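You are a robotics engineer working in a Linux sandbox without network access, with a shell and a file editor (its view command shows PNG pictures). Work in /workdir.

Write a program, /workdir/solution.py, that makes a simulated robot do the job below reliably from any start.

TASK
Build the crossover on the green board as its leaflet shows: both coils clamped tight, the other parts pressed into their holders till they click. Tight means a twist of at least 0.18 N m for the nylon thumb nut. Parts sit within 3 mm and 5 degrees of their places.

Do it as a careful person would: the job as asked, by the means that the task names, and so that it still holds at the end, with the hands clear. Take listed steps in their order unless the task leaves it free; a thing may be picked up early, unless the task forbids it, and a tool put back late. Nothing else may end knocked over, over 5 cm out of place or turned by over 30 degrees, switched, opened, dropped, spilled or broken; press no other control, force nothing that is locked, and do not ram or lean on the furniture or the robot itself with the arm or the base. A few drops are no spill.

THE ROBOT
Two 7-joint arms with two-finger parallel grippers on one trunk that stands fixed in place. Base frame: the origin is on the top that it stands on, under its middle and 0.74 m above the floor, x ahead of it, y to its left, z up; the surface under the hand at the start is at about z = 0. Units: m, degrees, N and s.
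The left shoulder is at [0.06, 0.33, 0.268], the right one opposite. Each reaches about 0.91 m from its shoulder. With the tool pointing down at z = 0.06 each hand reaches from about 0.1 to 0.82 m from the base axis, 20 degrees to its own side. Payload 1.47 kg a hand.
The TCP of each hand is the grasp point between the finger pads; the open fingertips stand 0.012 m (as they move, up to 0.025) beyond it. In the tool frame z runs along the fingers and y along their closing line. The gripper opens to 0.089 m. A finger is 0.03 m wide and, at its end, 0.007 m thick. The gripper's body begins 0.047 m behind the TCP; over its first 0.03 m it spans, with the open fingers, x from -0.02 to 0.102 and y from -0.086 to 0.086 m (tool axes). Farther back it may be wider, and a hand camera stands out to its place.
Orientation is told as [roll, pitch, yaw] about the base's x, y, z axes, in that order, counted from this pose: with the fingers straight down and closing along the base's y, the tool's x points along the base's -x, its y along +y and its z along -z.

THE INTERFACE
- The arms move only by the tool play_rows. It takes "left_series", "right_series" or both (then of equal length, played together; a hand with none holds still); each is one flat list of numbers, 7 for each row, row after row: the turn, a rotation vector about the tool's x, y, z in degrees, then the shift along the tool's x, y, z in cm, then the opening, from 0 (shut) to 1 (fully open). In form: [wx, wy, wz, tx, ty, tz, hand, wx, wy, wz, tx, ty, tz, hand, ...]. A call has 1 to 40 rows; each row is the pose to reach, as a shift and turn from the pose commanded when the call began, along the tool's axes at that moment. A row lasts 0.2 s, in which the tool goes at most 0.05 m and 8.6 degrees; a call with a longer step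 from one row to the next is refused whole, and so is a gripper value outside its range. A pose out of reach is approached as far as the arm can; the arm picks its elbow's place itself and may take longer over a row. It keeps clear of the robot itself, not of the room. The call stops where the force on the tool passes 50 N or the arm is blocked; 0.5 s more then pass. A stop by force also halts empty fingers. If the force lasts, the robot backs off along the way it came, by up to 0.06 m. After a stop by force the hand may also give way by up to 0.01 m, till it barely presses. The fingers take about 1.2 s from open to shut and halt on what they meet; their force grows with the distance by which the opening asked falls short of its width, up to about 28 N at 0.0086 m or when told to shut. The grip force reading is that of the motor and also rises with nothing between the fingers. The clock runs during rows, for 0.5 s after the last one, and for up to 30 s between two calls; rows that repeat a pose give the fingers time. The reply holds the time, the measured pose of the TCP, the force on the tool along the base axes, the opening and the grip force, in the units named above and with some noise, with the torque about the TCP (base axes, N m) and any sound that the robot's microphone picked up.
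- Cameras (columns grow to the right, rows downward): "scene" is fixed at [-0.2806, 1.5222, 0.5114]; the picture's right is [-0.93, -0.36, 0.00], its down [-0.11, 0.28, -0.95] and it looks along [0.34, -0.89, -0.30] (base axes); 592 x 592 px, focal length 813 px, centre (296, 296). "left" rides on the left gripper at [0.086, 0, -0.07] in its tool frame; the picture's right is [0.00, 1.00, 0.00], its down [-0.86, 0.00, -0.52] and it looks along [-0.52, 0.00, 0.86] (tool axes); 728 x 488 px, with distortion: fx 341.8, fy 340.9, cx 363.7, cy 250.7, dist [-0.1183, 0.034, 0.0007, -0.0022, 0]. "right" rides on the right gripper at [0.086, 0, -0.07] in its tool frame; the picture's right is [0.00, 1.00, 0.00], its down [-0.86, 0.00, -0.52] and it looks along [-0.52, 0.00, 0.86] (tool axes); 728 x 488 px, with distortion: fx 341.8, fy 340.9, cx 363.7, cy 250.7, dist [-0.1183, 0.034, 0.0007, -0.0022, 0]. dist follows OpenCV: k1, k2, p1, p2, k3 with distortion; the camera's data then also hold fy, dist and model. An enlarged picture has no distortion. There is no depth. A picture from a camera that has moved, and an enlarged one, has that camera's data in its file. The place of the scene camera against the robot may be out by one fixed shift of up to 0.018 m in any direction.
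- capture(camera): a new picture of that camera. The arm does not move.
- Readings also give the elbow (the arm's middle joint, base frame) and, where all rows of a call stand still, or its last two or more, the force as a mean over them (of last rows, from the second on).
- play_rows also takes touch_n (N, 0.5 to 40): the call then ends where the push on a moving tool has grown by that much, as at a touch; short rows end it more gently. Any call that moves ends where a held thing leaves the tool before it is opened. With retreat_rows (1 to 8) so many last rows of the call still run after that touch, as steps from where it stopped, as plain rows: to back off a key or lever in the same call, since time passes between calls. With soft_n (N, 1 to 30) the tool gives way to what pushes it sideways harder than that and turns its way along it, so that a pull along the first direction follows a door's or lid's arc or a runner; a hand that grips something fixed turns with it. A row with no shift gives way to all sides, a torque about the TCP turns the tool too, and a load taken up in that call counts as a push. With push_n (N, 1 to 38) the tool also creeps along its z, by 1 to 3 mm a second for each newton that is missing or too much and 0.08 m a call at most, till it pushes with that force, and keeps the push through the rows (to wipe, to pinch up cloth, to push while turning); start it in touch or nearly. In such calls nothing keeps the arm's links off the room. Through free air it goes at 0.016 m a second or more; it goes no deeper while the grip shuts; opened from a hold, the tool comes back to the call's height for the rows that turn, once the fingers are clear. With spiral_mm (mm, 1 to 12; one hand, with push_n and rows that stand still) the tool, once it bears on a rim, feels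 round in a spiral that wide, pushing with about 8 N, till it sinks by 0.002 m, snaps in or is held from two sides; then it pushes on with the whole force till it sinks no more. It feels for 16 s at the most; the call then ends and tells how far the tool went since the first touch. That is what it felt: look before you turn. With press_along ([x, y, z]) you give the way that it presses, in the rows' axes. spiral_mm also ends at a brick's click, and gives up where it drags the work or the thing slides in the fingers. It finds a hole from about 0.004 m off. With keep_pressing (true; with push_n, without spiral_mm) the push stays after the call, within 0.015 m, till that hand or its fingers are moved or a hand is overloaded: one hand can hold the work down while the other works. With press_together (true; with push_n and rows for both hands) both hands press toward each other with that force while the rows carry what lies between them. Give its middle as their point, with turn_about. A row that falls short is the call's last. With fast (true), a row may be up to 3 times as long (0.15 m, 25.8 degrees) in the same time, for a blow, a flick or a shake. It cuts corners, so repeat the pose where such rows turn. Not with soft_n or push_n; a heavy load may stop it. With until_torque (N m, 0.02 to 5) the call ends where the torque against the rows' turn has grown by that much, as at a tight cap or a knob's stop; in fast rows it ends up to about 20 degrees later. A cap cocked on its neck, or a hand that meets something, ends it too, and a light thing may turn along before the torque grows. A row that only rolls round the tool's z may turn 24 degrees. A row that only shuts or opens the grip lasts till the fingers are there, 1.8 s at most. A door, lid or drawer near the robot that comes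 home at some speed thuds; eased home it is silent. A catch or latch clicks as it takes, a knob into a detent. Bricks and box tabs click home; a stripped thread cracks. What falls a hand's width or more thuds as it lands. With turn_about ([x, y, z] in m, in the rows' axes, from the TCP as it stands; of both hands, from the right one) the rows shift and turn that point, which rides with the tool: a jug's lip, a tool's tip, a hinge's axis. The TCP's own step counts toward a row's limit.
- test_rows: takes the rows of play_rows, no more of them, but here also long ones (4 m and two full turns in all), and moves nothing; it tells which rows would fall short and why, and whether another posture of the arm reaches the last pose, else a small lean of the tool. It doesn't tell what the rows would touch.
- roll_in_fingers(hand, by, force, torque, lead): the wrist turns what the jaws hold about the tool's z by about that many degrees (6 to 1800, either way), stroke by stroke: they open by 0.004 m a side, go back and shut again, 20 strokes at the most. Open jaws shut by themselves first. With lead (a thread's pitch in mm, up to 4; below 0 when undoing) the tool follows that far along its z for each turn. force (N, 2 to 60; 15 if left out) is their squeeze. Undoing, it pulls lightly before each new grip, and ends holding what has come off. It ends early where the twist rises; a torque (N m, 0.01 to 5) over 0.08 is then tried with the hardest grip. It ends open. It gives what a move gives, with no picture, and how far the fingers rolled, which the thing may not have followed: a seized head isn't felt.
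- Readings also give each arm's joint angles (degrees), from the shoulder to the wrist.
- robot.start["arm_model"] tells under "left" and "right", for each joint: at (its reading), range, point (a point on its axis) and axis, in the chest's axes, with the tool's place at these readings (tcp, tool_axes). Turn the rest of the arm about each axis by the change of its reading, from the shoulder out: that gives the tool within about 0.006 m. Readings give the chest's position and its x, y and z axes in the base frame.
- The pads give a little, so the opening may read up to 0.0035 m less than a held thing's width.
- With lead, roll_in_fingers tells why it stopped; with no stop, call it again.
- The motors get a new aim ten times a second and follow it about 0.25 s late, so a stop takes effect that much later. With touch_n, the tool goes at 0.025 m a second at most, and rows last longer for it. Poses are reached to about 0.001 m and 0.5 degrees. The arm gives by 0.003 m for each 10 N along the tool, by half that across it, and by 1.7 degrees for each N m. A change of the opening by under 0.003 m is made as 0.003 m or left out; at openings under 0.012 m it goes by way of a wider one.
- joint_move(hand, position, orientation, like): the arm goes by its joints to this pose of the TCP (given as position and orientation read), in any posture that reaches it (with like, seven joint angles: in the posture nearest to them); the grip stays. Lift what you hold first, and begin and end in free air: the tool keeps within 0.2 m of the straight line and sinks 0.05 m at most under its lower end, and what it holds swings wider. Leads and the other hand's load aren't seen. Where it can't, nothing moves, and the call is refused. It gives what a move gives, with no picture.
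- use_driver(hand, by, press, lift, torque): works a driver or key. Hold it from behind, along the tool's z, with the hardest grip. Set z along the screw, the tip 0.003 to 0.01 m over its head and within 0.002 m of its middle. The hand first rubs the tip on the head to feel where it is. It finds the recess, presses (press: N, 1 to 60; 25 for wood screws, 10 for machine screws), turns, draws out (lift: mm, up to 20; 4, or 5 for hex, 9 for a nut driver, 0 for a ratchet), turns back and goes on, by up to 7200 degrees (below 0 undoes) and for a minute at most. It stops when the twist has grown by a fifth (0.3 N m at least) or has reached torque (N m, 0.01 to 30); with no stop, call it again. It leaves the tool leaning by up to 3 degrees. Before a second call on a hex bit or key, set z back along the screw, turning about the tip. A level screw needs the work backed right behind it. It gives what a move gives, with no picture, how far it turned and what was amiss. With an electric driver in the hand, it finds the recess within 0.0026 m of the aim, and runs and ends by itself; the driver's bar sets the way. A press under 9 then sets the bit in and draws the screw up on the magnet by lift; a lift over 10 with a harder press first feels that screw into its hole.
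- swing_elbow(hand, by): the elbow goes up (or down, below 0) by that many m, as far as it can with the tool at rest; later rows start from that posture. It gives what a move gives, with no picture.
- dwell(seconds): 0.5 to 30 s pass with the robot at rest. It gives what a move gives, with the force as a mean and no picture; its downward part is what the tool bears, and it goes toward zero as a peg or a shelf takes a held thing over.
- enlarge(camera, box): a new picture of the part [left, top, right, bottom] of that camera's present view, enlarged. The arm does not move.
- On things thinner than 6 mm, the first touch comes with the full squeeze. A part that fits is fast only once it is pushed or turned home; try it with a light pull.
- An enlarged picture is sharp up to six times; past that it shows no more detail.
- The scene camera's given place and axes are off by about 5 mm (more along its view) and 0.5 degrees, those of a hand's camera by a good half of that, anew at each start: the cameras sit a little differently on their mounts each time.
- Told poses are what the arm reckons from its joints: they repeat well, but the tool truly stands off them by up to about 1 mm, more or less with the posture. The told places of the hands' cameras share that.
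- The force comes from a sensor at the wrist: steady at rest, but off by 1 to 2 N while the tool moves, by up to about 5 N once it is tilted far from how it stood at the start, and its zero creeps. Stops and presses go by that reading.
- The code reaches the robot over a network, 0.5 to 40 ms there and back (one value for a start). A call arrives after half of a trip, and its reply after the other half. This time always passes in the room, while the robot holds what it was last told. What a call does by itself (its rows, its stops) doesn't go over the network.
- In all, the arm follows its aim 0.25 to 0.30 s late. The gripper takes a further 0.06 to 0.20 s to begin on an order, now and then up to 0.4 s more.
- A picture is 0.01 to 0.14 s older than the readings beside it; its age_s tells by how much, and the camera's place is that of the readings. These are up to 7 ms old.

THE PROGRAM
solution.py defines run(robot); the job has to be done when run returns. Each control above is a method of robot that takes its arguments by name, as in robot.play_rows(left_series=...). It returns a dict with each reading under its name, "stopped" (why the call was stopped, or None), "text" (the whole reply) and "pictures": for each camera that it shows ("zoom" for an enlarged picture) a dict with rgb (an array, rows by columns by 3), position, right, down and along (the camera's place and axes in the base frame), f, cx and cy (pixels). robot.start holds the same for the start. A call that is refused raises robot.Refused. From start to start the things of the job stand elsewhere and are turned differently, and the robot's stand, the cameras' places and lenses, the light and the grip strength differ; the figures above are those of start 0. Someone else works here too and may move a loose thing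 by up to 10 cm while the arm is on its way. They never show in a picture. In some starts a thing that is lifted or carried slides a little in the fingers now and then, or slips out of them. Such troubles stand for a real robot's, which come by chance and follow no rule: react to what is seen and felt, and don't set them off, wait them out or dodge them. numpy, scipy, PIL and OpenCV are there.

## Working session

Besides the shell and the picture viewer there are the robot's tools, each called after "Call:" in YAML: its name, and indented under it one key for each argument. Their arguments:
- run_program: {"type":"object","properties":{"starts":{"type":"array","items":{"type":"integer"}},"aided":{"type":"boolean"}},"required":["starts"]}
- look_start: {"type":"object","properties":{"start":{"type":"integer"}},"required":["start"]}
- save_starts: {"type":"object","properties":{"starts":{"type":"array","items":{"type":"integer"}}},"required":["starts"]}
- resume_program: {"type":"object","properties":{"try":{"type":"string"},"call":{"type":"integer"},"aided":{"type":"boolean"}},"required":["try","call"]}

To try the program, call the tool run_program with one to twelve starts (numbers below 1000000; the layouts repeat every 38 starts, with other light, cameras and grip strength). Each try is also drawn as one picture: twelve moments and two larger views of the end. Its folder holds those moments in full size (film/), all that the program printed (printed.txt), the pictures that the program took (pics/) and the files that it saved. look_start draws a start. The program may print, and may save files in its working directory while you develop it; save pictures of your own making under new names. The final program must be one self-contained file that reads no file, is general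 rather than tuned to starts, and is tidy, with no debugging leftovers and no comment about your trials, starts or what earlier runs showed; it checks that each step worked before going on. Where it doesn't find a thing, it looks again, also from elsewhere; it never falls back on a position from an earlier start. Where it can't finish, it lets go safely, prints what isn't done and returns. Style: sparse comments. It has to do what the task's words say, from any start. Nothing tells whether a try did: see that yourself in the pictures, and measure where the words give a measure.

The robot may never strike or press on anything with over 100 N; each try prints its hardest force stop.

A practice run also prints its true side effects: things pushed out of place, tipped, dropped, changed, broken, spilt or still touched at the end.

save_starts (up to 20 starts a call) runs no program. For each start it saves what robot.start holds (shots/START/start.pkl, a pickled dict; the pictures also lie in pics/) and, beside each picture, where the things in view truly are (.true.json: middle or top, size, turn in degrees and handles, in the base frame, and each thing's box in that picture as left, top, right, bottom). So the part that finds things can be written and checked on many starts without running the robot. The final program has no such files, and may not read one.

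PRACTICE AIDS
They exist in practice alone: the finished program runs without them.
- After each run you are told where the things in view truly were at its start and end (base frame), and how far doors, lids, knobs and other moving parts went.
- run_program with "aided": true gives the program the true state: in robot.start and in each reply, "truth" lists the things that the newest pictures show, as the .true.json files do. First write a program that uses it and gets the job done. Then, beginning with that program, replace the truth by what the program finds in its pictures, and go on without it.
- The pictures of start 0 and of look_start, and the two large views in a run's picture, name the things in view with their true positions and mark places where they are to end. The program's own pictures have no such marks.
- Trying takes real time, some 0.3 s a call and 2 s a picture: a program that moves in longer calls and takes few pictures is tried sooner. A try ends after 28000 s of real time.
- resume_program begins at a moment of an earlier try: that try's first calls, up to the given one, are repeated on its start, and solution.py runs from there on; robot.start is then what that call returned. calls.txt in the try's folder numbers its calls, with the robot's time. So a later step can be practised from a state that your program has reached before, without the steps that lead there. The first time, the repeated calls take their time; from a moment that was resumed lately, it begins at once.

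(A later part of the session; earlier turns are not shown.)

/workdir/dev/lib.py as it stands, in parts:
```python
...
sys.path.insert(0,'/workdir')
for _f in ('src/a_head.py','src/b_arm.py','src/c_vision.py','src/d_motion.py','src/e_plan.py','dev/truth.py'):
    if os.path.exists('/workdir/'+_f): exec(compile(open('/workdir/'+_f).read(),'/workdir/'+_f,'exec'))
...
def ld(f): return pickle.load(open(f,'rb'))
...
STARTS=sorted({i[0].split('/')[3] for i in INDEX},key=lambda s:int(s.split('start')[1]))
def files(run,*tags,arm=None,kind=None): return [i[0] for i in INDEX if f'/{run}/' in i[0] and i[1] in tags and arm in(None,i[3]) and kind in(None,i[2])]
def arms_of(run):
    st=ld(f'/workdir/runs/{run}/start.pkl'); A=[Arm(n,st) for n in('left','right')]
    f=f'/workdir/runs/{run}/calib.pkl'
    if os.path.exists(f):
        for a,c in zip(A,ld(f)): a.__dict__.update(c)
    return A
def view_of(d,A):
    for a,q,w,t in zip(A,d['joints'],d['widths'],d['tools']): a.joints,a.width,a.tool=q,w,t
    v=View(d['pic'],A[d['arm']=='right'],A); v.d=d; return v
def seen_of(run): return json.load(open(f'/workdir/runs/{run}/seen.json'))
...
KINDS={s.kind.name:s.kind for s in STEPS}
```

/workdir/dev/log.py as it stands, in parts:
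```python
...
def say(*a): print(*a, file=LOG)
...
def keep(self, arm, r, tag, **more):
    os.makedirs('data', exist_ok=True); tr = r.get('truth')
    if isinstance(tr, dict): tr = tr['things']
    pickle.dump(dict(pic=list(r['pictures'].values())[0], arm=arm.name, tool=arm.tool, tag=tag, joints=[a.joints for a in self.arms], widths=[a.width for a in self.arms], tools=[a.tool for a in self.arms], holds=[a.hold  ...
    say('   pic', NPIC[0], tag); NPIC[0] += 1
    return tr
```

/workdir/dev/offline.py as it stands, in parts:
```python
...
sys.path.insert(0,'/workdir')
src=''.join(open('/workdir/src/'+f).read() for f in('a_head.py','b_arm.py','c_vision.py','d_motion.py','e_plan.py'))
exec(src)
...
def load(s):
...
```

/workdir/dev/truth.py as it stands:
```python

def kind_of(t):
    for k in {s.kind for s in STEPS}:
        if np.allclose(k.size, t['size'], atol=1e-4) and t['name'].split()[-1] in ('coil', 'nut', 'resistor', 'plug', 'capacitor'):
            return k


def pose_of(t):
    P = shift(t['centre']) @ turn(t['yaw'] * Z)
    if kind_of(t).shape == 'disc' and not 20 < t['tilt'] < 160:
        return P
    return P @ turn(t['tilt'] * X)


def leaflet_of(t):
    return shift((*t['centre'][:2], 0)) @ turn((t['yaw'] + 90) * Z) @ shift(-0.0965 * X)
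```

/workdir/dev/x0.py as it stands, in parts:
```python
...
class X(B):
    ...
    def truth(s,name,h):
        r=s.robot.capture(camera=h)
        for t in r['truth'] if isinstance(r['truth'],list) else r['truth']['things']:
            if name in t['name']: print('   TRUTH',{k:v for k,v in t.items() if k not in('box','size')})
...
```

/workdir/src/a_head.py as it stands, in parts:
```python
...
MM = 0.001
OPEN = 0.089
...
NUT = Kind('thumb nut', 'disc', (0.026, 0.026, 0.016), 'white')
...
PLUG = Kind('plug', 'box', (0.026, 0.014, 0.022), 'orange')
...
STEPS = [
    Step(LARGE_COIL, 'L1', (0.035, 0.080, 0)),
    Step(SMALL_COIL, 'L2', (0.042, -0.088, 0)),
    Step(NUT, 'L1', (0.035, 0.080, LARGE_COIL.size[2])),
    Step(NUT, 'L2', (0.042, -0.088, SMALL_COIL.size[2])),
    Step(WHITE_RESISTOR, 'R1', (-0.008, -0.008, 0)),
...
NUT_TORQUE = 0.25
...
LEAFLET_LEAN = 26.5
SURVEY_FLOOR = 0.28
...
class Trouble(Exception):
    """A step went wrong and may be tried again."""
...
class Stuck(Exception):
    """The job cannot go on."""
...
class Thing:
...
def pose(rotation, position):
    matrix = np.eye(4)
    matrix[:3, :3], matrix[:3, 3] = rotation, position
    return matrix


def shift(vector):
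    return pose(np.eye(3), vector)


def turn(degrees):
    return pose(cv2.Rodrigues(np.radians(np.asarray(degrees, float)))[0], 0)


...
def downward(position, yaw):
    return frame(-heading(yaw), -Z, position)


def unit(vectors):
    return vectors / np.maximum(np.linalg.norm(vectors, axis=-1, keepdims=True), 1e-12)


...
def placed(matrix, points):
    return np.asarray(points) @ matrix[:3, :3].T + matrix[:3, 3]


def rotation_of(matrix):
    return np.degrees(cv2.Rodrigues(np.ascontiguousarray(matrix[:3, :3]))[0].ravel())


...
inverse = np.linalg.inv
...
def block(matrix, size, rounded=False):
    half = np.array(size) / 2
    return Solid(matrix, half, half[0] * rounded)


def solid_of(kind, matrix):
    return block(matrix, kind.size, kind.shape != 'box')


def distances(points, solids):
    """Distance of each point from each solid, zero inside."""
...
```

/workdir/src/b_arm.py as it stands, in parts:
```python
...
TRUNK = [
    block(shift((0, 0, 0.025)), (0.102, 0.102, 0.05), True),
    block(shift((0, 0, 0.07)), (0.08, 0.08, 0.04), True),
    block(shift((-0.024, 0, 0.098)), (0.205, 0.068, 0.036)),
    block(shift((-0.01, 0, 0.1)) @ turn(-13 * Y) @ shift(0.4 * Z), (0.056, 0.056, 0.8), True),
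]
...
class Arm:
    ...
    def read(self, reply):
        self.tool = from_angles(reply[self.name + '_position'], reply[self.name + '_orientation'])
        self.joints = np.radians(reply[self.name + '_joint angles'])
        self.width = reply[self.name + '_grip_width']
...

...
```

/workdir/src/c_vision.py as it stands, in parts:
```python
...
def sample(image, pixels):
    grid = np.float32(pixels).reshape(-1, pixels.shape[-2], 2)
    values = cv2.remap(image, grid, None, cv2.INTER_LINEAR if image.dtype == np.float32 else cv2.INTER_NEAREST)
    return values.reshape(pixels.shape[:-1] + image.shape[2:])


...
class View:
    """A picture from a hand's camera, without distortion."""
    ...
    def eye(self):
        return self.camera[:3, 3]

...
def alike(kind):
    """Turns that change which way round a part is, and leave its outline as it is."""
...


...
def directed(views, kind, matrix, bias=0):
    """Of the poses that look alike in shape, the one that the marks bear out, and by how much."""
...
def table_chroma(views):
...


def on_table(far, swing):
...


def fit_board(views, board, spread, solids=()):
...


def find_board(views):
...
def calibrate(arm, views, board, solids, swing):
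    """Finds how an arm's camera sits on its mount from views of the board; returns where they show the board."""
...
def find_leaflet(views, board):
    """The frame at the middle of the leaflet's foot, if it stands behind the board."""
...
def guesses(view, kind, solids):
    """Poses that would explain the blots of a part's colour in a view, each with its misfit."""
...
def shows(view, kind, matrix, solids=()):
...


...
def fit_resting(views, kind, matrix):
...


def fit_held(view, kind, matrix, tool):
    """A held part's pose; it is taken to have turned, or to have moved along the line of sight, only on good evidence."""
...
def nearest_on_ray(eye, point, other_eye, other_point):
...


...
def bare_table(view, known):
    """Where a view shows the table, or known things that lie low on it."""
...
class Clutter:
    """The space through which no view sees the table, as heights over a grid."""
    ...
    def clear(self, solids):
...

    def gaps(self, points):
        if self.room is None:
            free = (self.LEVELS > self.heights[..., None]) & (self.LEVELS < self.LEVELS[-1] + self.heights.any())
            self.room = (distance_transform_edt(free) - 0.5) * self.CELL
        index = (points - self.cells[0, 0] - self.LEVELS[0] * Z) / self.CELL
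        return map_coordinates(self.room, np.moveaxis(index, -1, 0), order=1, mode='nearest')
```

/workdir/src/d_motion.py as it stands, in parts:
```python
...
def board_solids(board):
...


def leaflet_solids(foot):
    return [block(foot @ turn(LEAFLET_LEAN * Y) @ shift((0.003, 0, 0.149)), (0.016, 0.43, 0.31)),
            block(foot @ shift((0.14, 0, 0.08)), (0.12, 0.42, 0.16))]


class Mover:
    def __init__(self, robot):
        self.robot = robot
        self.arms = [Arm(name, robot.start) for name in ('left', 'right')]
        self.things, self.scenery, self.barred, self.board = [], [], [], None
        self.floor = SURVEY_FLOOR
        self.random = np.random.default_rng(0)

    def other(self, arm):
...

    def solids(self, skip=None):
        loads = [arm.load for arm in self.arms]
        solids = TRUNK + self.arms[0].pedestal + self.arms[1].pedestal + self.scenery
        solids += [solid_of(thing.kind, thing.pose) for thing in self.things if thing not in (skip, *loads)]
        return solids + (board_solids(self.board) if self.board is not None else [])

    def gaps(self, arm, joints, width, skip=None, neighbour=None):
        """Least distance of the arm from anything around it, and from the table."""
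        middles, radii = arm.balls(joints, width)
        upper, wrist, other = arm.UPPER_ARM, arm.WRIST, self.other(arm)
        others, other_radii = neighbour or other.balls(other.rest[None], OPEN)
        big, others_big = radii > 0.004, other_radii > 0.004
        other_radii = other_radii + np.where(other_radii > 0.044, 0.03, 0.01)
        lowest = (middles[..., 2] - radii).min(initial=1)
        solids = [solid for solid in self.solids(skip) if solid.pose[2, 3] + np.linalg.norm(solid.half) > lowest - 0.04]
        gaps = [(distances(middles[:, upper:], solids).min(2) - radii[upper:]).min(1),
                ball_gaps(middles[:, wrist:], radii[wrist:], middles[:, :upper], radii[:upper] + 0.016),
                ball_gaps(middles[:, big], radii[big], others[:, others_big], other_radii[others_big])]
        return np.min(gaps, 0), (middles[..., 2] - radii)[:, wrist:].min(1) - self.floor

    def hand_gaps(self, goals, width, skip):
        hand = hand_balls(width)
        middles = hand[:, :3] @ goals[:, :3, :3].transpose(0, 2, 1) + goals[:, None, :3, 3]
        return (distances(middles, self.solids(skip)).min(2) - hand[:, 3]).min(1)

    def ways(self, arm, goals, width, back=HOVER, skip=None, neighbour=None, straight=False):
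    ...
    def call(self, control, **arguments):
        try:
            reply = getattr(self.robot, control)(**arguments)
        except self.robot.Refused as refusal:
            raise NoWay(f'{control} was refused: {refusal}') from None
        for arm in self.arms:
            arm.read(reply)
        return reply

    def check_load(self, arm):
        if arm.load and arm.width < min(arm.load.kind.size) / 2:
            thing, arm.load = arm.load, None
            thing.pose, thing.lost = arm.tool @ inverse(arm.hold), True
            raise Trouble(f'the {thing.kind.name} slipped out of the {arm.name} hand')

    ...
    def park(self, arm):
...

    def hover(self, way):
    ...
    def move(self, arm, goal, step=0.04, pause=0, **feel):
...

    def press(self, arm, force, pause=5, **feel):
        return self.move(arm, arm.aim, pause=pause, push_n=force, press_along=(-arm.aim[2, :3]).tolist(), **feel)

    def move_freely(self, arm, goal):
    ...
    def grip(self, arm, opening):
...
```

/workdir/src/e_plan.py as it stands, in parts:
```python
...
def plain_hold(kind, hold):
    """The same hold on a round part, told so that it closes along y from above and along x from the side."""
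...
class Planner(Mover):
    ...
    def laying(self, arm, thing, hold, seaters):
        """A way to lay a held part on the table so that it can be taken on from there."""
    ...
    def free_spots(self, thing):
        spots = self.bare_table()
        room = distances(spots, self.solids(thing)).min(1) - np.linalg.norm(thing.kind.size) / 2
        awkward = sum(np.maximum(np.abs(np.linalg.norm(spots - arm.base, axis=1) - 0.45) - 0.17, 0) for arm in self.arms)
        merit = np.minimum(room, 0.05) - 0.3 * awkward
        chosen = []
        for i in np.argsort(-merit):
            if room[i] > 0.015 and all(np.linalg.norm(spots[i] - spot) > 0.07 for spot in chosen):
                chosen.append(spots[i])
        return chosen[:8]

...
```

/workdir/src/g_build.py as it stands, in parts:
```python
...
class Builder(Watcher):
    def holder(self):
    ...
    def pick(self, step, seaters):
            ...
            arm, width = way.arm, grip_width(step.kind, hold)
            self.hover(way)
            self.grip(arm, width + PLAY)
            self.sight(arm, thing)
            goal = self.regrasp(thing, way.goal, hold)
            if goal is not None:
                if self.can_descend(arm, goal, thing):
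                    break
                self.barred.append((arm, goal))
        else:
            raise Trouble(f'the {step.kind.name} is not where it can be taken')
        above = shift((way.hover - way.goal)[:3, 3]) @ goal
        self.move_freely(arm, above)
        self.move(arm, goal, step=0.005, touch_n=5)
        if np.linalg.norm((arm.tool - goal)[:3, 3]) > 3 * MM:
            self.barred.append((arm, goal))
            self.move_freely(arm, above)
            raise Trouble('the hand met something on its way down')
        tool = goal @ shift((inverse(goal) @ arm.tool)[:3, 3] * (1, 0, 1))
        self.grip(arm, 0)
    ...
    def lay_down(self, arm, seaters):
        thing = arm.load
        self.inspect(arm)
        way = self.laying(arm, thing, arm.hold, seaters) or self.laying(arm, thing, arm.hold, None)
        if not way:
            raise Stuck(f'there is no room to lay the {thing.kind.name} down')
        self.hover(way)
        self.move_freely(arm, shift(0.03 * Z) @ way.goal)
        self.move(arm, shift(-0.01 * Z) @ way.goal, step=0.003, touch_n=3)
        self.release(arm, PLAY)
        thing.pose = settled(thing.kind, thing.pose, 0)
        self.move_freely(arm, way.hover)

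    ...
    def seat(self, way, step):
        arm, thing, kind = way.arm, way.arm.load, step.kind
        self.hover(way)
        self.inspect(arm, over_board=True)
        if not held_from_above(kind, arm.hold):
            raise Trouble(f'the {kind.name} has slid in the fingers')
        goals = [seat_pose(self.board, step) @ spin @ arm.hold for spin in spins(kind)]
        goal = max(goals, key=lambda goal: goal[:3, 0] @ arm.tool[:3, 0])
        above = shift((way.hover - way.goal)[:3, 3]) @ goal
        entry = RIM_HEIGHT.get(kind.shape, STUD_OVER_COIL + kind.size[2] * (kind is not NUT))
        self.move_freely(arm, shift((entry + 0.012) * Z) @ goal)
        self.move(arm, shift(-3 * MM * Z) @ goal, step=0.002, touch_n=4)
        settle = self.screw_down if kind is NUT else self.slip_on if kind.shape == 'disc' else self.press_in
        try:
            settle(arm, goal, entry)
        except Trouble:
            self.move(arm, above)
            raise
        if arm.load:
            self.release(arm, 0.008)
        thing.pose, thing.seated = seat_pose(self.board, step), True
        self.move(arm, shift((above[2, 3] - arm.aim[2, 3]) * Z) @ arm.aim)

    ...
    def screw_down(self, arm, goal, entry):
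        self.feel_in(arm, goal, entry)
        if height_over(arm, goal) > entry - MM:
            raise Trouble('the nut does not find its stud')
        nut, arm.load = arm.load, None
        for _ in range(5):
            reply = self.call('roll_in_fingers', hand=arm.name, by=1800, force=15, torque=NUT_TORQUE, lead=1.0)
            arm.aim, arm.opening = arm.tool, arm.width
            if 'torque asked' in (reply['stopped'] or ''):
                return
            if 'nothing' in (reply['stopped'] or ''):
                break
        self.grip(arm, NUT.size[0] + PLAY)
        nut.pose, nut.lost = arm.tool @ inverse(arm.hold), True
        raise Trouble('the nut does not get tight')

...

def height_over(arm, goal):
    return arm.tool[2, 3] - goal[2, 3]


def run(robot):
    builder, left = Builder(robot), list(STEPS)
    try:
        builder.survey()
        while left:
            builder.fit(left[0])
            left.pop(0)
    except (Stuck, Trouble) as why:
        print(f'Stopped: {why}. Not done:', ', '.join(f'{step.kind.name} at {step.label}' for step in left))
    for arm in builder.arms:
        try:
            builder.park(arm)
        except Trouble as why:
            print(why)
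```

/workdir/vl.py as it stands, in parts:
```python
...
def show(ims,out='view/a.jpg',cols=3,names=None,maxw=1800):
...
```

```bash
cd /workdir && python3 - <<'E'
s=open('src/c_vision.py').read()
s=s.replace('''            free = (self.LEVELS > self.heights[..., None]) & (self.LEVELS < self.LEVELS[-1] + self.heights.any())
            self.room = (distance_transform_edt(free) - 0.5) * self.CELL
''','''            self.room = (distance_transform_edt(self.LEVELS > self.heights[..., None]) - 0.5) * self.CELL
''')
open('src/c_vision.py','w').write(s)

s=open('src/d_motion.py').read()
s=s.replace('''    return [block(foot @ turn(LEAFLET_LEAN * Y) @ shift((0.003, 0, 0.149)), (0.016, 0.43, 0.31)),
            block(foot @ shift((0.14, 0, 0.08)), (0.12, 0.42, 0.16))]
''','''    """The leaflet, its stand, the table under it and the wall behind it."""
    return [block(foot @ turn(LEAFLET_LEAN * Y) @ shift((0.003, 0, 0.149)), (0.016, 0.43, 0.31)),
            block(foot @ shift((0.14, 0, 0.08)), (0.12, 0.42, 0.16)),
            block(foot @ shift(0.1 * X), (0.2, 0.42, 0)),
            block(shift(foot[:3, 3] + (0.42, 0, 0.5)), (0.4, 3, 1))]
''')
s=s.replace('''        self.things, self.scenery, self.barred, self.board = [], [], [], None
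        self.floor = SURVEY_FLOOR
''','''        self.things, self.scenery, self.barred = [], [], []
        self.board = self.clutter = None
        self.floor, self.clicked = SURVEY_FLOOR, False
''')
s=s.replace('''        loads = [arm.load for arm in self.arms]
        solids = TRUNK + self.arms[0].pedestal + self.arms[1].pedestal + self.scenery
        solids += [solid_of(thing.kind, thing.pose) for thing in self.things if thing not in (skip, *loads)]
        return solids + (board_solids(self.board) if self.board is not None else [])
''','''        solids = TRUNK + self.arms[0].pedestal + self.arms[1].pedestal + self.scenery + self.part_solids(skip)
        return solids + (board_solids(self.board) if self.board is not None else [])

    def part_solids(self, skip=None):
        away = [skip] + [arm.load for arm in self.arms]
        return [solid_of(thing.kind, thing.pose) for thing in self.things if thing not in away and not thing.lost]

    def room(self, points, skip=None):
        """Distance of each point from the nearest thing."""
        lowest = points[..., 2].min(initial=1) - 0.09
        solids = [solid for solid in self.solids(skip) if solid.pose[2, 3] + np.linalg.norm(solid.half) > lowest]
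        room = distances(points, solids).min(-1)
        return np.minimum(room, self.clutter.gaps(points)) if self.clutter else room
''')
s=s.replace('''        lowest = (middles[..., 2] - radii).min(initial=1)
        solids = [solid for solid in self.solids(skip) if solid.pose[2, 3] + np.linalg.norm(solid.half) > lowest - 0.04]
        gaps = [(distances(middles[:, upper:], solids).min(2) - radii[upper:]).min(1),
''','''        gaps = [(self.room(middles[:, upper:], skip) - radii[upper:]).min(1),
''')
s=s.replace('''        return (distances(middles, self.solids(skip)).min(2) - hand[:, 3]).min(1)
''','''        return (self.room(middles, skip) - hand[:, 3]).min(1)
''')
s=s.replace('''            arm.read(reply)
        return reply
''','''            arm.read(reply)
        self.clicked |= 'snap' in reply['text']
        return reply
''')
s=s.replace('''        return self.move(arm, arm.aim, pause=pause, push_n=force, press_along=(-arm.aim[2, :3]).tolist(), **feel)
''','''        """Presses down, leaning toward the arm's base against the way in which the arm gives."""
        way = unit(0.2 * unit((arm.base - arm.aim[:3, 3]) * (1, 1, 0)) * ('spiral_mm' not in feel) - Z)
        return self.move(arm, arm.aim, pause=pause, push_n=force, press_along=(way @ arm.aim[:3, :3]).tolist(), **feel)
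''')
s=s.replace('''            thing.pose, thing.lost = arm.tool @ inverse(arm.hold), True
''','''            thing.pose, thing.lost, thing.surety = arm.tool @ inverse(arm.hold), True, 0
''')
open('src/d_motion.py','w').write(s)

s=open('src/e_plan.py').read()
s=s.replace('''        spots = self.bare_table()
        room = distances(spots, self.solids(thing)).min(1) - np.linalg.norm(thing.kind.size) / 2
''','''        spots = self.clutter.cells[self.clutter.bare][::3]
        spots = spots[(spots[:, 0] > 0.11) & (np.linalg.norm(spots - self.board[:3, 3], axis=1) < 0.42)]
        room = self.room(spots, thing) - np.linalg.norm(thing.kind.size) / 2
''')
open('src/e_plan.py','w').write(s)
E
cat > src/f_watch.py <<'E'

# ---------------------------------------------------------------- keeping track of things

Find = namedtuple('Find', 'merit kind pose views')
SURVEY_HEIGHT = 0.36
# Where the left hand looks from, as x, y and yaw; the right hand's are their mirror images.
OUTLOOKS = [(0.3, 0.2, 0), (0.28, 0.3, -90), (0.44, 0.25, 180), (0.22, 0.1, 180), (0.44, 0.58, 180), (0.2, 0.6, 180),
            (0.28, 0.45, 90)]
LIKELY, SURE = 0.35, 0.55


def apart(matrix, other):
    return np.linalg.norm((matrix - other)[:3, 3])


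def rests_alike(matrix, other):
    return apart(matrix, other) < 0.012 and np.abs(matrix[2, :3]) @ np.abs(other[2, :3]) > 0.9


def same_way_round(kind, matrix, other):
    return max((matrix @ flip for flip in alike(kind)), key=lambda flipped: (flipped * other)[:3, 1:3].sum(0) @ (0.1, 1))


class Watcher(Planner):
    def look(self, arm):
        return View(self.robot.capture(camera=arm.name)['pictures'][arm.name], arm, self.arms)

    def look_from(self, goals, arms):
        """A view from one of these tool poses, the earlier the better; none if they are all out of reach."""
        ways = [(way.cost + 0.15 * rank, way) for arm in arms for rank, way in enumerate(self.ways(arm, goals, OPEN, 0)) if way]
        for _, way in sorted(ways, key=lambda pair: pair[0])[:3]:
            try:
                self.hover(way)
            except NoWay:
                continue
            if way.arm.opening < OPEN - 3 * MM:
                self.grip(way.arm, OPEN)
            return [self.look(way.arm)]
        return []

    def look_round(self, swing=0):
        return [view for arm in self.arms for x, y, yaw in OUTLOOKS for view in self.look_from(
            [downward((x, y * arm.side, SURVEY_HEIGHT), (yaw + swing + more) * arm.side) for more in (0, 15, -15)], [arm])]

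    def survey(self):
        """Finds the board, the leaflet, the parts and whatever else stands on the table."""
        for arm in self.arms:
            self.move(arm, shift((SURVEY_HEIGHT - arm.tool[2, 3]) * Z) @ arm.aim)
        views = []
        for swing in (0, 40):
            views += self.look_round(swing)
            for arm in self.arms:
                arm.table_chroma = table_chroma([view for view in views if view.arm is arm])
            self.board = find_board(views)
            if self.board is not None:
                break
        else:
            raise Stuck('the board is not to be seen')
        foot = find_leaflet(views, self.board)
        self.scenery = [] if foot is None else leaflet_solids(foot)
        self.clutter, self.floor = Clutter(views, board_solids(self.board)[:1]), 0
        self.clutter.clear(self.solids())
        arms = sorted(self.arms, key=lambda arm: arm.side * self.board[1, 3])
        close = [view for arm in arms for yaw in (90, 180, -90) for view in self.look_at_board(arm, yaw)]
        close += [view for view in views if np.linalg.norm(view.eye - self.board[:3, 3]) < 0.6]
        for arm, swing in zip(arms[::-1], (0.5, 0)):
            mine = [view for view in close if view.arm is arm]
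            if mine:
                self.board = calibrate(arm, mine, self.board, self.scenery[:2], swing)
        self.things = [Thing(step.kind, self.board, lost=True) for step in STEPS]
        self.place_lost(views, LIKELY)

    def look_at_board(self, arm, yaw):
        inward = unit((arm.base - self.board[:3, 3]) * (1, 1, 0))
        offsets = (0, 0.04, 0.08, -0.04, 0.12, -0.08, 0.16)
        return self.look_from([downward(self.board[:3, 3] + inward * offset + 0.16 * Z, yaw) for offset in offsets], [arm])

    def is_vacant(self, matrix, skip):
        """Whether a part may have its middle here."""
        solids = TRUNK + self.arms[0].pedestal + self.arms[1].pedestal + board_solids(self.board)[:1] + self.part_solids(skip)
        return (distances(matrix[:3, 3], solids + self.scenery[:2]).min() > 3 * MM
                and matrix[0, 3] > -0.15 and apart(matrix, self.board) < 0.7)

    def spot(self, views, kind, skip=None):
        """Parts of a kind that the views seem to show, apart from those that are known."""
        hiding = board_solids(self.board)[:1] + self.scenery[:2]
        poses = []
        for _, matrix in sorted((guess for view in views for guess in guesses(view, kind, hiding)), key=lambda guess: guess[0]):
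            if self.is_vacant(matrix, skip) and not any(rests_alike(matrix, other) for other in poses):
                poses.append(matrix)
        return [find for matrix in poses for find in self.examine(views, kind, matrix)]

    def examine(self, views, kind, matrix):
        views = sorted((view for view in views if shows(view, kind, matrix, self.scenery[:2])),
                       key=lambda view: np.linalg.norm(view.eye - matrix[:3, 3]))[:4]
        if not views:
            return []
        matrix, quality, colour, table = fit_resting(views, kind, matrix)
        return [Find((quality + 0.2 * colour) * min(0.5 + 2 * table, 1), kind, matrix, views)]

    def accept(self, thing, find):
        stayed = not thing.lost and rests_alike(find.pose, thing.pose)
        matrix = same_way_round(thing.kind, find.pose, thing.pose) if stayed else find.pose
        thing.pose, thing.surety = directed(find.views, thing.kind, matrix, min(thing.surety, 6) * stayed)
        thing.lost = False
        self.clutter.clear([solid_of(thing.kind, thing.pose)])

    def place_lost(self, views, least):
        kinds = dict.fromkeys(thing.kind for thing in self.things if thing.lost)
        for find in sorted((find for kind in kinds for find in self.spot(views, kind)), key=lambda find: -find.merit):
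            thing = next((thing for thing in self.things if thing.lost and thing.kind is find.kind), None)
            if thing and find.merit > least and self.is_vacant(find.pose, thing):
                self.accept(thing, find)

    def search(self, thing):
        """Looks for a lost part, first where it was last and then all round."""
        views = []
        for yaw in (180, 90, -90, 0):
            inward = unit((0.3, 0, 0) - thing.pose[:3, 3] * (1, 1, 0))
            goals = [downward(thing.pose[:3, 3] * (1, 1, 0) + inward * offset + height * Z, yaw + swing)
                     for height, offset in ((0.2, 0), (0.25, 0.06), (0.32, 0.14)) for swing in (0, 30, -30)]
            views += self.look_from(goals, self.arms)
            self.place_lost(views, SURE if len(views) < 3 else LIKELY)
            if not thing.lost:
                return
        self.place_lost(views + self.look_round(20), LIKELY)

    def candidates(self, kind):
        for thing in self.things:
            if thing.kind is kind and thing.lost:
                self.search(thing)
        things = [thing for thing in self.things if thing.kind is kind and not thing.seated and not thing.lost]
        if not things:
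            raise Stuck(f'the {kind.name} is not to be seen')
        return things

    def sight(self, arm, thing):
        """Finds a part anew from the hand that hovers over it."""
        views = [self.look(arm)]
        finds = self.examine(views, thing.kind, thing.pose) + self.spot(views, thing.kind, thing)
        find = max(finds, key=lambda find: find.merit - 0.05 * (not rests_alike(find.pose, thing.pose)), default=None)
        if not find or find.merit < LIKELY:
            thing.lost = True
            raise Trouble(f'the {thing.kind.name} is no longer where it was')
        self.accept(thing, find)

    def see_held(self, view, arm):
        """The pose of the part that an arm holds."""
        kind, matrix = arm.load.kind, arm.tool @ inverse(arm.hold)
        fitted, quality = fit_held(view, kind, matrix, arm.tool)
        return fitted if quality > 0.2 else matrix

    def check_way_round(self, views, arm, matrix):
        thing = arm.load
        thing.pose, thing.surety = directed(views, thing.kind, matrix, min(thing.surety, 8))
        arm.hold = plain_hold(thing.kind, inverse(thing.pose) @ arm.tool)
        if not np.allclose(thing.pose, matrix):
            raise Trouble(f'the {thing.kind.name} is the other way round')

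    def inspect(self, arm, over_board=False):
        """Finds how a part sits in the hand, and where the board under it is."""
        view = self.look(arm)
        matrix = self.see_held(view, arm)
        arm.hold = plain_hold(arm.load.kind, inverse(matrix) @ arm.tool)
        if over_board:
            hiding = self.part_solids() + [solid_of(arm.load.kind, matrix)]
            board, quality = fit_board([view], self.board, on_table(0.0015, 0.3), hiding)
            if quality > 0.35:
                self.board = board

    def inspect_offer(self, giver, taker):
        """Finds the part between the hands from both their cameras."""
        views = [self.look(giver), self.look(taker)]
        matrix = self.see_held(views[0], giver)
        giver.hold = inverse(matrix) @ giver.tool
        middle = nearest_on_ray(views[1].eye, self.see_held(views[1], giver)[:3, 3], views[0].eye, matrix[:3, 3])
        self.check_way_round(views[:1 + (giver.load.kind.shape == 'can')], giver, pose(matrix[:3, :3], middle))
        return giver.tool @ inverse(giver.hold)
E
sed -i "s#'src/e_plan.py','dev/truth.py'#'src/e_plan.py','src/f_watch.py','dev/truth.py'#" dev/lib.py
cat > /tmp/w1.py <<'E'
exec(open('/workdir/dev/lib.py').read())
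np.set_printoptions(precision=1)
def watcher(run):
    w=Watcher(types.SimpleNamespace(start=ld(f'/workdir/runs/{run}/start.pkl'))); w.arms=arms_of(run); return w
if __name__=='__main__':
  R=[]
  for run in STARTS[int(sys.argv[1])::2]:
    w=watcher(run); V=[view_of(ld(f),w.arms) for f in files(run,'survey')]; t0=time.process_time()
    w.board=w.arms[0].board; w.scenery=leaflet_solids(find_leaflet(V,w.board))
    w.clutter=Clutter(V,board_solids(w.board)[:1]); w.clutter.clear(w.solids()); t1=time.process_time()
    w.things=[Thing(s.kind,w.board,lost=True) for s in STEPS]
    F=[]; sp=w.spot
    def spot(*a): f=sp(*a); F.extend(f); return f
    w.spot=spot; w.place_lost(V,LIKELY)
    T=[t for t in seen_of(run) if kind_of(t)]
    def match(kind,M):
        t=min(T,key=lambda t:np.linalg.norm(M[:3,3]-t['centre'])); e=np.linalg.norm(M[:3,3]-t['centre'])
        return kind_of(t) is kind and e<.01 and abs(M[2,:3])@abs(pose_of(t)[2,:3])>.9,e,t
    s=''
    for th in w.things:
        ok,e,t=match(th.kind,th.pose); P=pose_of(t); dz=P[:3,2]@th.pose[:3,2]; dy=P[:3,1]@th.pose[:3,1]
        s+=' %s'%('LOST' if th.lost else 'WRONG' if not ok else '%.1f'%(e*1000)+('' if th.kind.shape=='disc' else '(%s%.0f)'%('' if dz>.9 and (th.kind is not PLUG or dy>.9) else 'FLIP',th.surety)))
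    print(run[4:].ljust(8),'%.1f %.1f'%(t1-t0,time.process_time()-t1),s,flush=True)
    for f in F: R.append((run,f.kind.name,*match(f.kind,f.pose)[:2],f.merit,f.pose,len(f.views),match(f.kind,f.pose)[2]['name']))
    pickle.dump((w.clutter.heights,w.clutter.bare),open(f'/workdir/runs/{run}/clutter.pkl','wb'))
  pickle.dump(R,open(f'/tmp/w{sys.argv[1]}.pkl','wb'))
E
(python3 /tmp/w1.py 0 > /tmp/b1_0.txt 2>&1 &) ; python3 /tmp/w1.py 1; sleep 25; cat /tmp/b1_0.txt
cat > /tmp/w2.py <<'E'
exec(open('/workdir/dev/lib.py').read())
np.set_printoptions(precision=2)
R=ld('/tmp/w0.pkl')+ld('/tmp/w1.pkl')
for k in KINDS:
    T=[o for o in R if o[1]==k and o[2]]; F=[o for o in R if o[1]==k and not o[2]]
    print(k,len(T),len(F),np.percentile([o[4] for o in T],[0,10,50,100]),'false:',[(round(o[4],2),'%s:%.0f'%(o[7][:6],o[3]*1000) if o[3]<.03 else o[5][:2,3].round(2).tolist(),o[6]) for o in sorted(F,key=lambda o:-o[4])[:4]])
E
python3 /tmp/w2.py | sed 's/np.float64//g; s/np.float32//g'
```

```text
start1   3.5 7.2  1.4 0.1 0.9 0.8 0.9(23) 0.5(20) 0.5(6) 0.8(10) 0.4(25) 1.0(13) 0.4(8) 0.7(FLIP9)
start3   4.5 6.7  0.5 0.2 1.0 0.7 0.9(23) 0.6(13) 0.8(8) 0.5(4) 0.4(17) 0.3(19) 0.6(FLIP6) 1.0(FLIP9)
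start5   2.2 7.5  0.3 0.3 0.6 0.1 0.3(24) 0.5(14) 0.3(8) 0.8(5) 0.4(23) 0.5(11) 0.7(FLIP8) 0.5(FLIP7)
start7   2.2 6.8  0.5 0.6 0.4 0.5 0.9(27) 0.6(24) 1.1(10) 0.7(11) 0.3(16) 0.6(20) 0.8(6) 0.2(FLIP4)
start9   2.2 9.5  0.6 0.9 0.8 1.1 1.3(2) 0.7(10) 0.5(3) 0.5(7) 0.6(16) 0.1(1) 0.2(FLIP7) 0.3(FLIP8)
start11  2.4 8.2  0.4 1.0 1.8 0.4 0.6(24) 0.2(6) 1.7(11) 0.8(9) 1.8(8) 0.4(15) 0.4(12) 1.3(0)
start0   3.3 7.9  0.4 0.9 0.4 0.5 0.3(FLIP3) 1.0(21) 0.5(10) 0.3(7) 0.9(15) 0.8(15) 0.3(5) 0.4(FLIP10)
start2   4.1 6.4  0.8 0.3 0.5 0.6 0.9(22) 0.5(18) 0.6(5) 0.6(11) 0.1(20) 0.5(13) 0.5(FLIP8) 0.6(FLIP8)
start4   2.3 6.8  0.7 0.2 0.6 0.7 0.9(13) 0.7(22) 0.3(7) 1.6(9) 0.4(20) 0.7(13) 0.7(FLIP9) 1.1(FLIP3)
start6   2.2 7.5  0.6 0.5 0.7 0.8 0.2(14) 0.5(15) 0.9(7) 0.7(8) 0.9(16) 0.2(14) 0.2(7) 0.5(FLIP0)
start8   3.0 7.0  1.1 0.3 1.6 0.4 0.8(25) 0.3(24) 0.5(6) 0.3(5) 0.6(22) 1.0(13) 0.4(2) 1.6(FLIP7)
start10  2.2 6.3  0.7 0.2 0.6 0.7 0.6(22) 1.1(25) 0.7(10) 0.4(9) 0.6(24) 0.9(15) 0.8(1) 0.4(FLIP7)
start12  2.3 7.7  0.8 4.6 2.0 0.1 0.6(24) 2.9(16) 0.5(5) 3.0(3) 1.1(17) 1.8(13) 4.4(FLIP6) 6.2(FLIP0)
large coil 14 114 [0.75 0.8  0.85 0.9 ] false: [((0.51), [0.39, -0.54], 4), ((0.5), [0.34, -0.19], 4), ((0.48), [0.39, -0.44], 4), ((0.48), [0.39, -0.54], 4)]
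small coil 13 184 [0.52 0.76 0.82 0.88] false: [((0.48), [0.38, -0.73], 4), ((0.47), [0.38, -0.68], 4), ((0.46), [0.38, -0.63], 4), ((0.46), [0.38, -0.53], 4)]
thumb nut 30 152 [0.48 0.65 0.73 0.84] false: [((0.47), 'nylon :7', 4), ((0.43), 'nylon :6', 4), ((0.43), 'nylon :6', 4), ((0.42), 'cerami:11', 4)]
white resistor 14 55 [0.72 0.72 0.78 0.87] false: [((0.56), 'cerami:3', 4), ((0.54), 'cerami:4', 4), ((0.51), 'cerami:4', 4), ((0.51), 'cerami:3', 4)]
green resistor 13 22 [0.56 0.65 0.76 0.84] false: [((0.57), 'cerami:3', 4), ((0.54), 'cerami:3', 4), ((0.48), 'cerami:3', 4), ((0.47), 'cerami:3', 4)]
plug 26 99 [0.56 0.6  0.71 0.83] false: [((0.46), 'termin:5', 4), ((0.45), 'termin:5', 4), ((0.45), 'termin:6', 4), ((0.44), 'termin:6', 4)]
red capacitor 13 29 [0.7  0.75 0.83 0.88] false: [((0.54), 'film c:8', 4), ((0.53), 'film c:7', 4), ((0.5), 'film c:7', 4), ((0.48), 'film c:7', 4)]
yellow capacitor 13 29 [0.6  0.67 0.78 0.87] false: [((0.43), 'film c:6', 4), ((0.41), 'film c:7', 4), ((0.41), 'film c:5', 4), ((0.4), 'film c:8', 4)]
blue capacitor 13 9 [0.49 0.7  0.77 0.82] false: [((0.32), 'round :12', 4), ((0.3), 'round :12', 4), ((0.3), 'round :14', 4), ((0.29), 'round :8', 4)]
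black capacitor 13 129 [0.54 0.63 0.68 0.74] false: [((0.35), [0.56, -0.0], 1), ((0.35), 'small :4', 4), ((0.34), 'small :4', 4), ((0.34), 'small :4', 4)]
```

```bash
cd /workdir && cat > /tmp/w3.py <<'E'
exec(open('/workdir/dev/lib.py').read())
ims=[]
for run in STARTS[:12]:
    H,bare=ld(f'runs/{run}/clutter.pkl'); S=seen_of(run)
    im=cv2.applyColorMap(np.uint8(np.sqrt(H/.3)*255),cv2.COLORMAP_JET); im[(H==0)&~bare]=(60,60,60); im=im[::-1,::-1,::-1]; im=cv2.resize(im,None,fx=4,fy=4,interpolation=cv2.INTER_NEAREST)
    for t in S:
        c=placed(shift(t['centre'])@turn(t['yaw']*Z),np.array([(1,1,0),(1,-1,0),(-1,-1,0),(-1,1,0)])*t['size']/2)
        cv2.polylines(im,[np.int32(np.c_[(.895-c[:,1])*400,(.695-c[:,0])*400])],True,(255,255,255),1)
    ims.append(im)
show(ims,'view/a.jpg',2,STARTS[:12],1440)
E
python3 /tmp/w3.py
```

```text
(no output)
```

View /workdir/view/a.jpg

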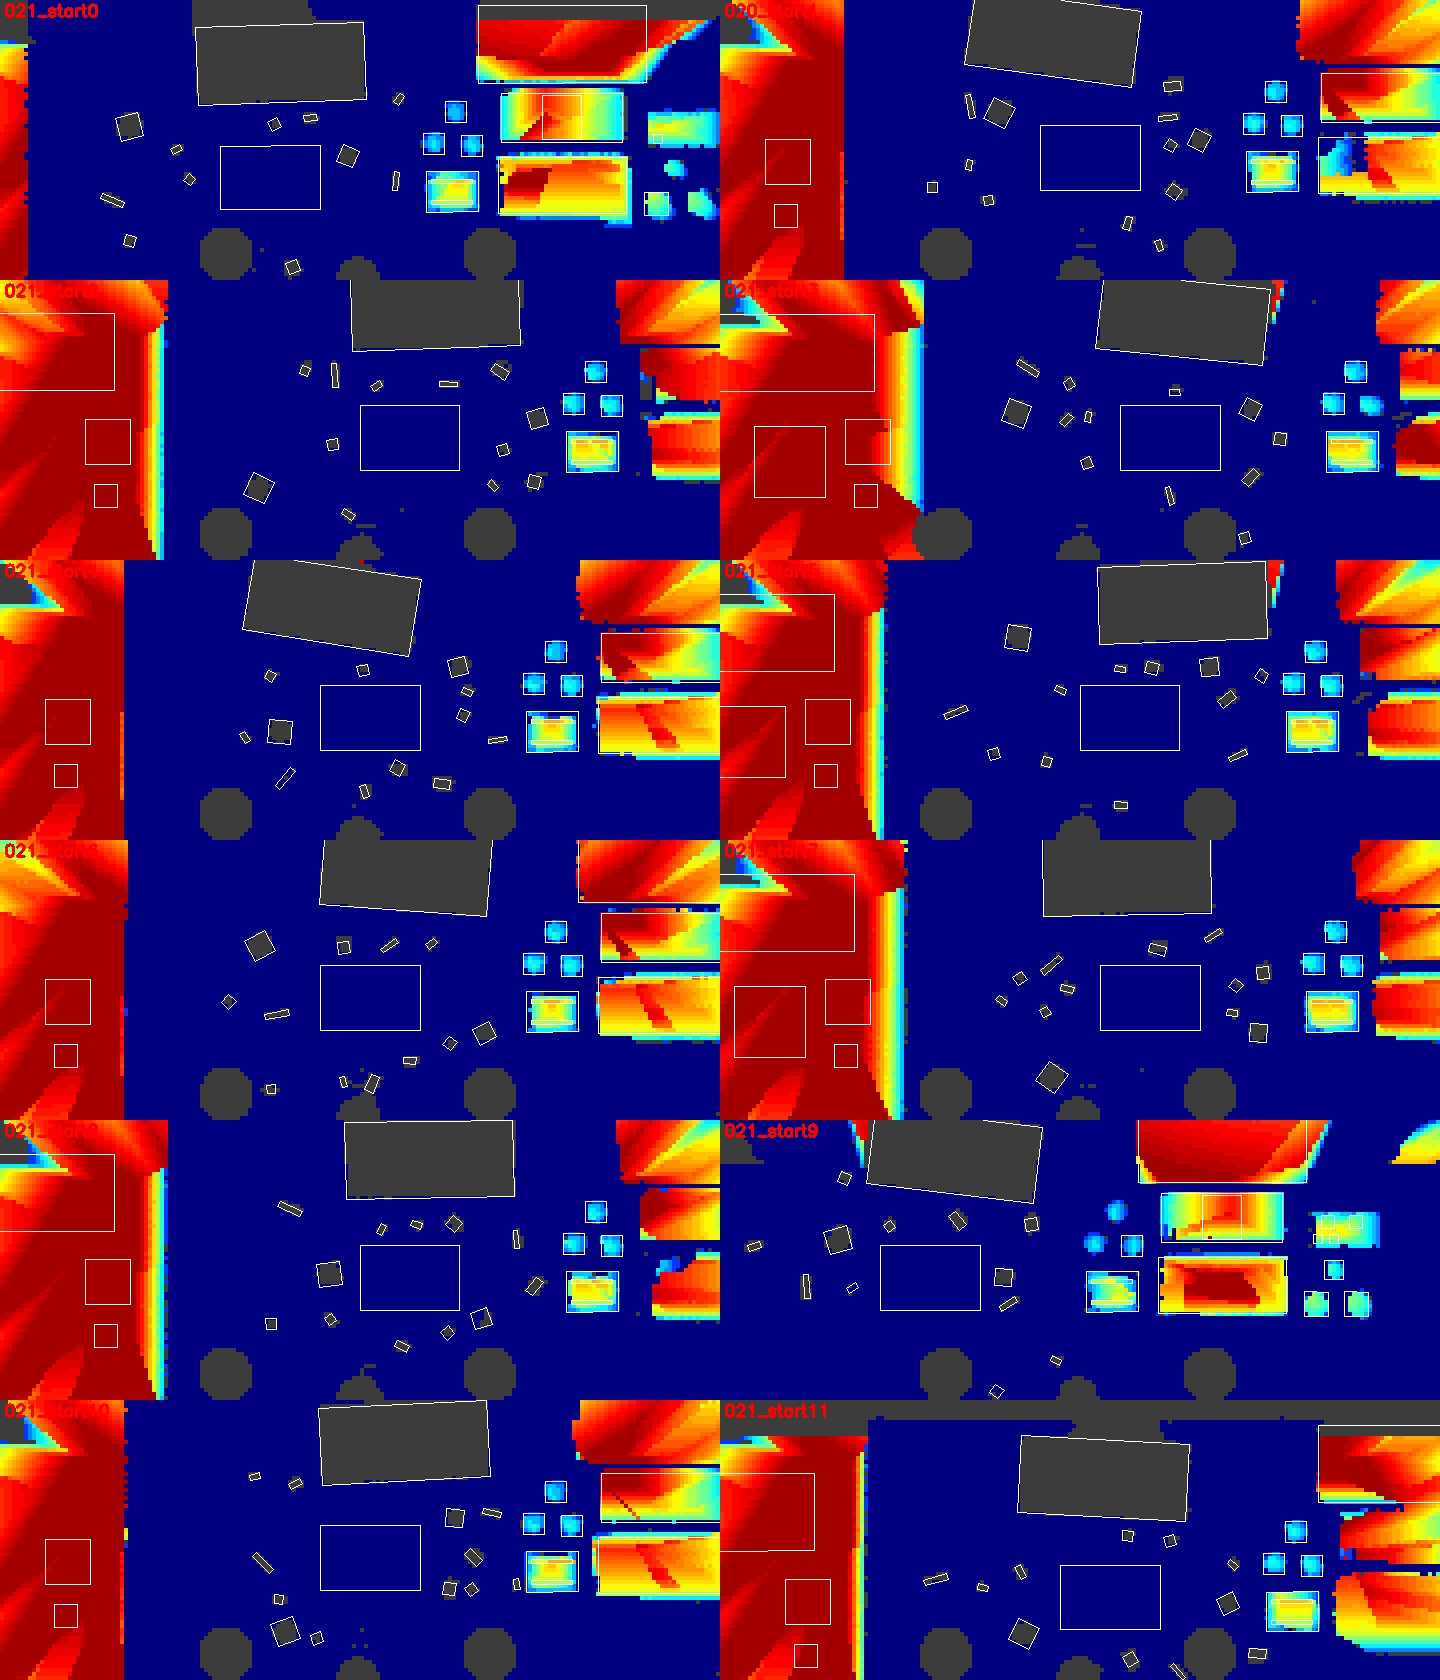

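```bash
cd /workdir && python3 - <<'E'
s=open('src/f_watch.py').read()
s=s.replace("LIKELY, SURE = 0.35, 0.55","LIKELY, SURE = 0.42, 0.58")
s=s.replace("return [Find((quality + 0.2 * colour) * min(0.5 + 2 * table, 1), kind, matrix, views)]",
"return [Find((quality + 0.2 * colour * (kind.colour != 'coil')) * min(0.5 + 2 * table, 1), kind, matrix, views)]")
open('src/f_watch.py','w').write(s)

s=open('src/g_build.py').read()
s=s.replace('''            self.barred.append((arm, goal))
            self.move_freely(arm, above)
            raise Trouble('the hand met''','''            self.barred.append((arm, goal))
            self.grip(arm, arm.opening + 0.008)
            self.move_freely(arm, above)
            raise Trouble('the hand met''')
s=s.replace('''        self.move_freely(arm, shift((entry + 0.012) * Z) @ goal)
''','''        self.move_freely(arm, shift((entry + 0.012) * Z) @ goal)
        self.clicked = False
''')
old=s[s.index("        nut, arm.load = arm.load, None\n"):s.index("def height_over")]
new='''        nut, arm.load, start = arm.load, None, arm.tool
        for _ in range(6):
            tight = 'torque asked' in self.roll(arm, 1800, torque=NUT_TORQUE)
            sunk = -height_over(arm, start)
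            if tight and sunk > 3.5 * MM:
                return
            if tight or sunk > entry:
                break
        if not tight:
            self.move(arm, start)
        for _ in range(4):
            self.roll(arm, -1800)
            if abs(arm.width - NUT.size[0]) < 4 * MM:
                arm.load, arm.opening = nut, 0
                raise Trouble('the nut does not run down its thread')
        raise Stuck('the nut neither gets tight nor comes off')

    def roll(self, arm, degrees, **limit):
        reply = self.call('roll_in_fingers', hand=arm.name, by=degrees, lead=float(np.sign(degrees)), **limit)
        arm.aim, arm.opening = arm.tool, arm.width
        return reply['stopped'] or ''

    def press_in(self, arm, goal, entry):
        for force, feel in ((12, {}), (26, {'pause': 2, 'spiral_mm': 4}), (35, {})):
            if not self.clicked:
                self.press(arm, force, **feel)
        if not self.clicked:
            raise Trouble(f'the {arm.load.kind.name} does not click home')

    def wind_up(self):
        try:
            if self.holder():
                self.lay_down(self.holder(), None)
            for arm in self.arms:
                self.park(arm)
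        except (Stuck, Trouble) as why:
            print(f'The hands are not put away: {why}')


'''
s=s.replace(old,new)
old=s[s.index("    for arm in builder.arms:"):]
s=s.replace(old,"    builder.wind_up()\n")
s=s.replace("way = self.laying(arm, thing, arm.hold, seaters) or self.laying(arm, thing, arm.hold, None)","way = seaters and self.laying(arm, thing, arm.hold, seaters) or self.laying(arm, thing, arm.hold, None)")
open('src/g_build.py','w').write(s)
E
cat > dev/watchlog.py <<'E'

# development only: logs what the watcher finds against the truth
def _wrap(cls, name):
    def deco(f):
        old = getattr(cls, name)
        setattr(cls, name, lambda self, *a, **k: f(old, self, *a, **k))
    return deco
TAG = ['survey', {}]; TRUTH = [None]; SEEN = []
def nearest_true(kind, M):
    return min([t for t in (TRUTH[0] or []) if kind_of(t) is kind], key=lambda t: np.linalg.norm(M[:3, 3] - t['centre']), default=None)
def versus(kind, M, axes=np.eye(3)):
    t = nearest_true(kind, M)
    if not t: return 'no truth'
    P = pose_of(t); e = (M[:3, 3] - t['centre']) @ axes * 1000
    dz = np.degrees(np.arccos(np.clip(P[:3, 2] @ M[:3, 2], -1, 1))); dy = np.degrees(np.arccos(np.clip(P[:3, 1] @ M[:3, 1], -1, 1)))
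    tilt = np.degrees(np.arccos(np.clip(M[2, 2], -1, 1)))
    return 'err %s dz%.0f dy%.0f tilt %.0f/%s%s' % (e, dz, dy if kind.shape == 'box' else 0, tilt, t['tilt'], ' BIGERR' if np.linalg.norm(e) > 3.5 else '')
@_wrap(Watcher, 'look')
def _(old, self, arm):
    r = self.robot.capture(camera=arm.name); TRUTH[0] = keep(self, arm, r, TAG[0], mounts=[a.mount for a in self.arms], board=self.board, **TAG[1])
    for t in TRUTH[0] or []:
        if TAG[0] == 'survey' and not any(o['name'] == t['name'] and np.allclose(o['centre'], t['centre'], atol=.005) for o in SEEN): SEEN.append(t)
    return View(r['pictures'][arm.name], arm, self.arms)
@_wrap(Watcher, 'look_at_board')
def _(old, self, *a):
    TAG[:] = 'board', {}; return old(self, *a)
@_wrap(Watcher, 'survey')
def _(old, self):
    pickle.dump({k: v for k, v in self.robot.start.items() if k != 'pictures'}, open('start.pkl', 'wb'))
    old(self); json.dump(SEEN, open('seen.json', 'w')); TRUTH[0] = SEEN
    pickle.dump([dict(mount=a.mount, table_chroma=a.table_chroma, board=self.board) for a in self.arms], open('calib.pkl', 'wb'))
    pickle.dump(dict(scenery=[tuple(s) for s in self.scenery], clutter=self.clutter.__dict__, board=self.board, things=[(t.kind.name, t.pose, t.lost, t.surety) for t in self.things]), open('world.pkl', 'wb'))
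    say('BOARD', self.board[:3, 3] * 1000, rotation_of(self.board), 'leaflet', bool(self.scenery), 'cpu %.0f' % time.process_time())
    for t in self.things: say('  THING', t.kind.name, t.pose[:3, 3] * 1000, 'LOST' if t.lost else versus(t.kind, t.pose), 'sure %.0f' % t.surety)
@_wrap(Watcher, 'search')
def _(old, self, thing):
    TAG[:] = 'search', dict(kind=thing.kind.name, guess=thing.pose); say('   SEARCH', thing.kind.name, thing.pose[:3, 3] * 1000)
    old(self, thing); say('   FOUND' if not thing.lost else '   NOTFOUND', thing.pose[:3, 3] * 1000, versus(thing.kind, thing.pose), nearest_true(thing.kind, thing.pose))
@_wrap(Watcher, 'accept')
def _(old, self, thing, find):
    before = thing.pose; old(self, thing, find)
    if TAG[0] != 'board': say('   accept', thing.kind.name, 'merit %.2f sure %.0f' % (find.merit, thing.surety), versus(thing.kind, thing.pose), 'MOVED %.0f' % (apart(before, thing.pose) * 1000) if apart(before, thing.pose) > .006 else '')
@_wrap(Watcher, 'sight')
def _(old, self, arm, thing):
    TAG[:] = 'sight', dict(kind=thing.kind.name, guess=thing.pose); old(self, arm, thing)
_fit_held = fit_held
def fit_held(view, kind, matrix, tool):
    M, q = _fit_held(view, kind, matrix, tool); d = (M - matrix)[:3, 3] @ tool[:3, :3] * 1000
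    say('   held q%.2f' % q, 'slid', d, 'rot', rotation_of(inverse(tool) @ M @ inverse(matrix) @ tool), 'SLID' if np.linalg.norm(d) > 3 else '')
    return M, q
@_wrap(Watcher, 'inspect')
def _(old, self, arm, over_board=False):
    TAG[:] = 'seat' if over_board else 'held', dict(kind=arm.load.kind.name, guess=arm.tool @ inverse(arm.hold)); B = self.board
    old(self, arm, over_board); say('   inhand', arm.load.kind.name, versus(arm.load.kind, arm.tool @ inverse(arm.hold), arm.tool[:3, :3]), 'board', (self.board - B)[:2, 3] * 1000)
@_wrap(Watcher, 'inspect_offer')
def _(old, self, giver, taker):
    TAG[:] = 'offer', dict(kind=giver.load.kind.name, guess=giver.tool @ inverse(giver.hold))
    try: return old(self, giver, taker)
    finally: say('   offer', giver.load.kind.name, versus(giver.load.kind, giver.tool @ inverse(giver.hold), giver.tool[:3, :3]), 'sure %.0f' % giver.load.surety)
_print = print
def print(*a):
    _print(*a); say('PRINT', *a)
E
cat > dev/buildlog.py <<'E'


@_wrap(Builder, 'fit')
def _(old, self, step):
    say('STEP', step.label, step.kind.name, 'cpu %.0f' % time.process_time()); return old(self, step)
@_wrap(Builder, 'wind_up')
def _(old, self):
    old(self); say('END cpu %.0f' % time.process_time())
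E
cat > build.py <<'E'
import sys
mode=sys.argv[1]
S=lambda *f:''.join(open('/workdir/'+x).read() for x in f)
core=('src/a_head.py','src/b_arm.py','src/c_vision.py','src/d_motion.py','src/e_plan.py','src/f_watch.py')
if mode=='dev':
    s=S(*core,'dev/truth.py','dev/log.py','dev/watchlog.py','src/g_build.py','dev/buildlog.py',*sys.argv[2:])
if mode=='final':
    s=S(*core,'src/g_build.py')
open('/workdir/solution.py','w').write(s)
compile(s,'solution.py','exec')
E
sed -i "s/'d_motion.py','e_plan.py'/'d_motion.py','e_plan.py'/" dev/offline.py; python3 build.py dev; wc solution.py; cat lg.sh
```

```text
 1832 11002 90083 solution.py
#!/bin/bash
# lg.sh run from to
grep -v "   pic " runs/$1/log.txt | sed 's/: the force on the tool changed.*/ T/;s/  */ /g' | awk -v a=$2 -v b=${3:-99999} '{if($1+0>0)t=$1} t>=a && t<=b' | cut -c1-${W:-200}
```

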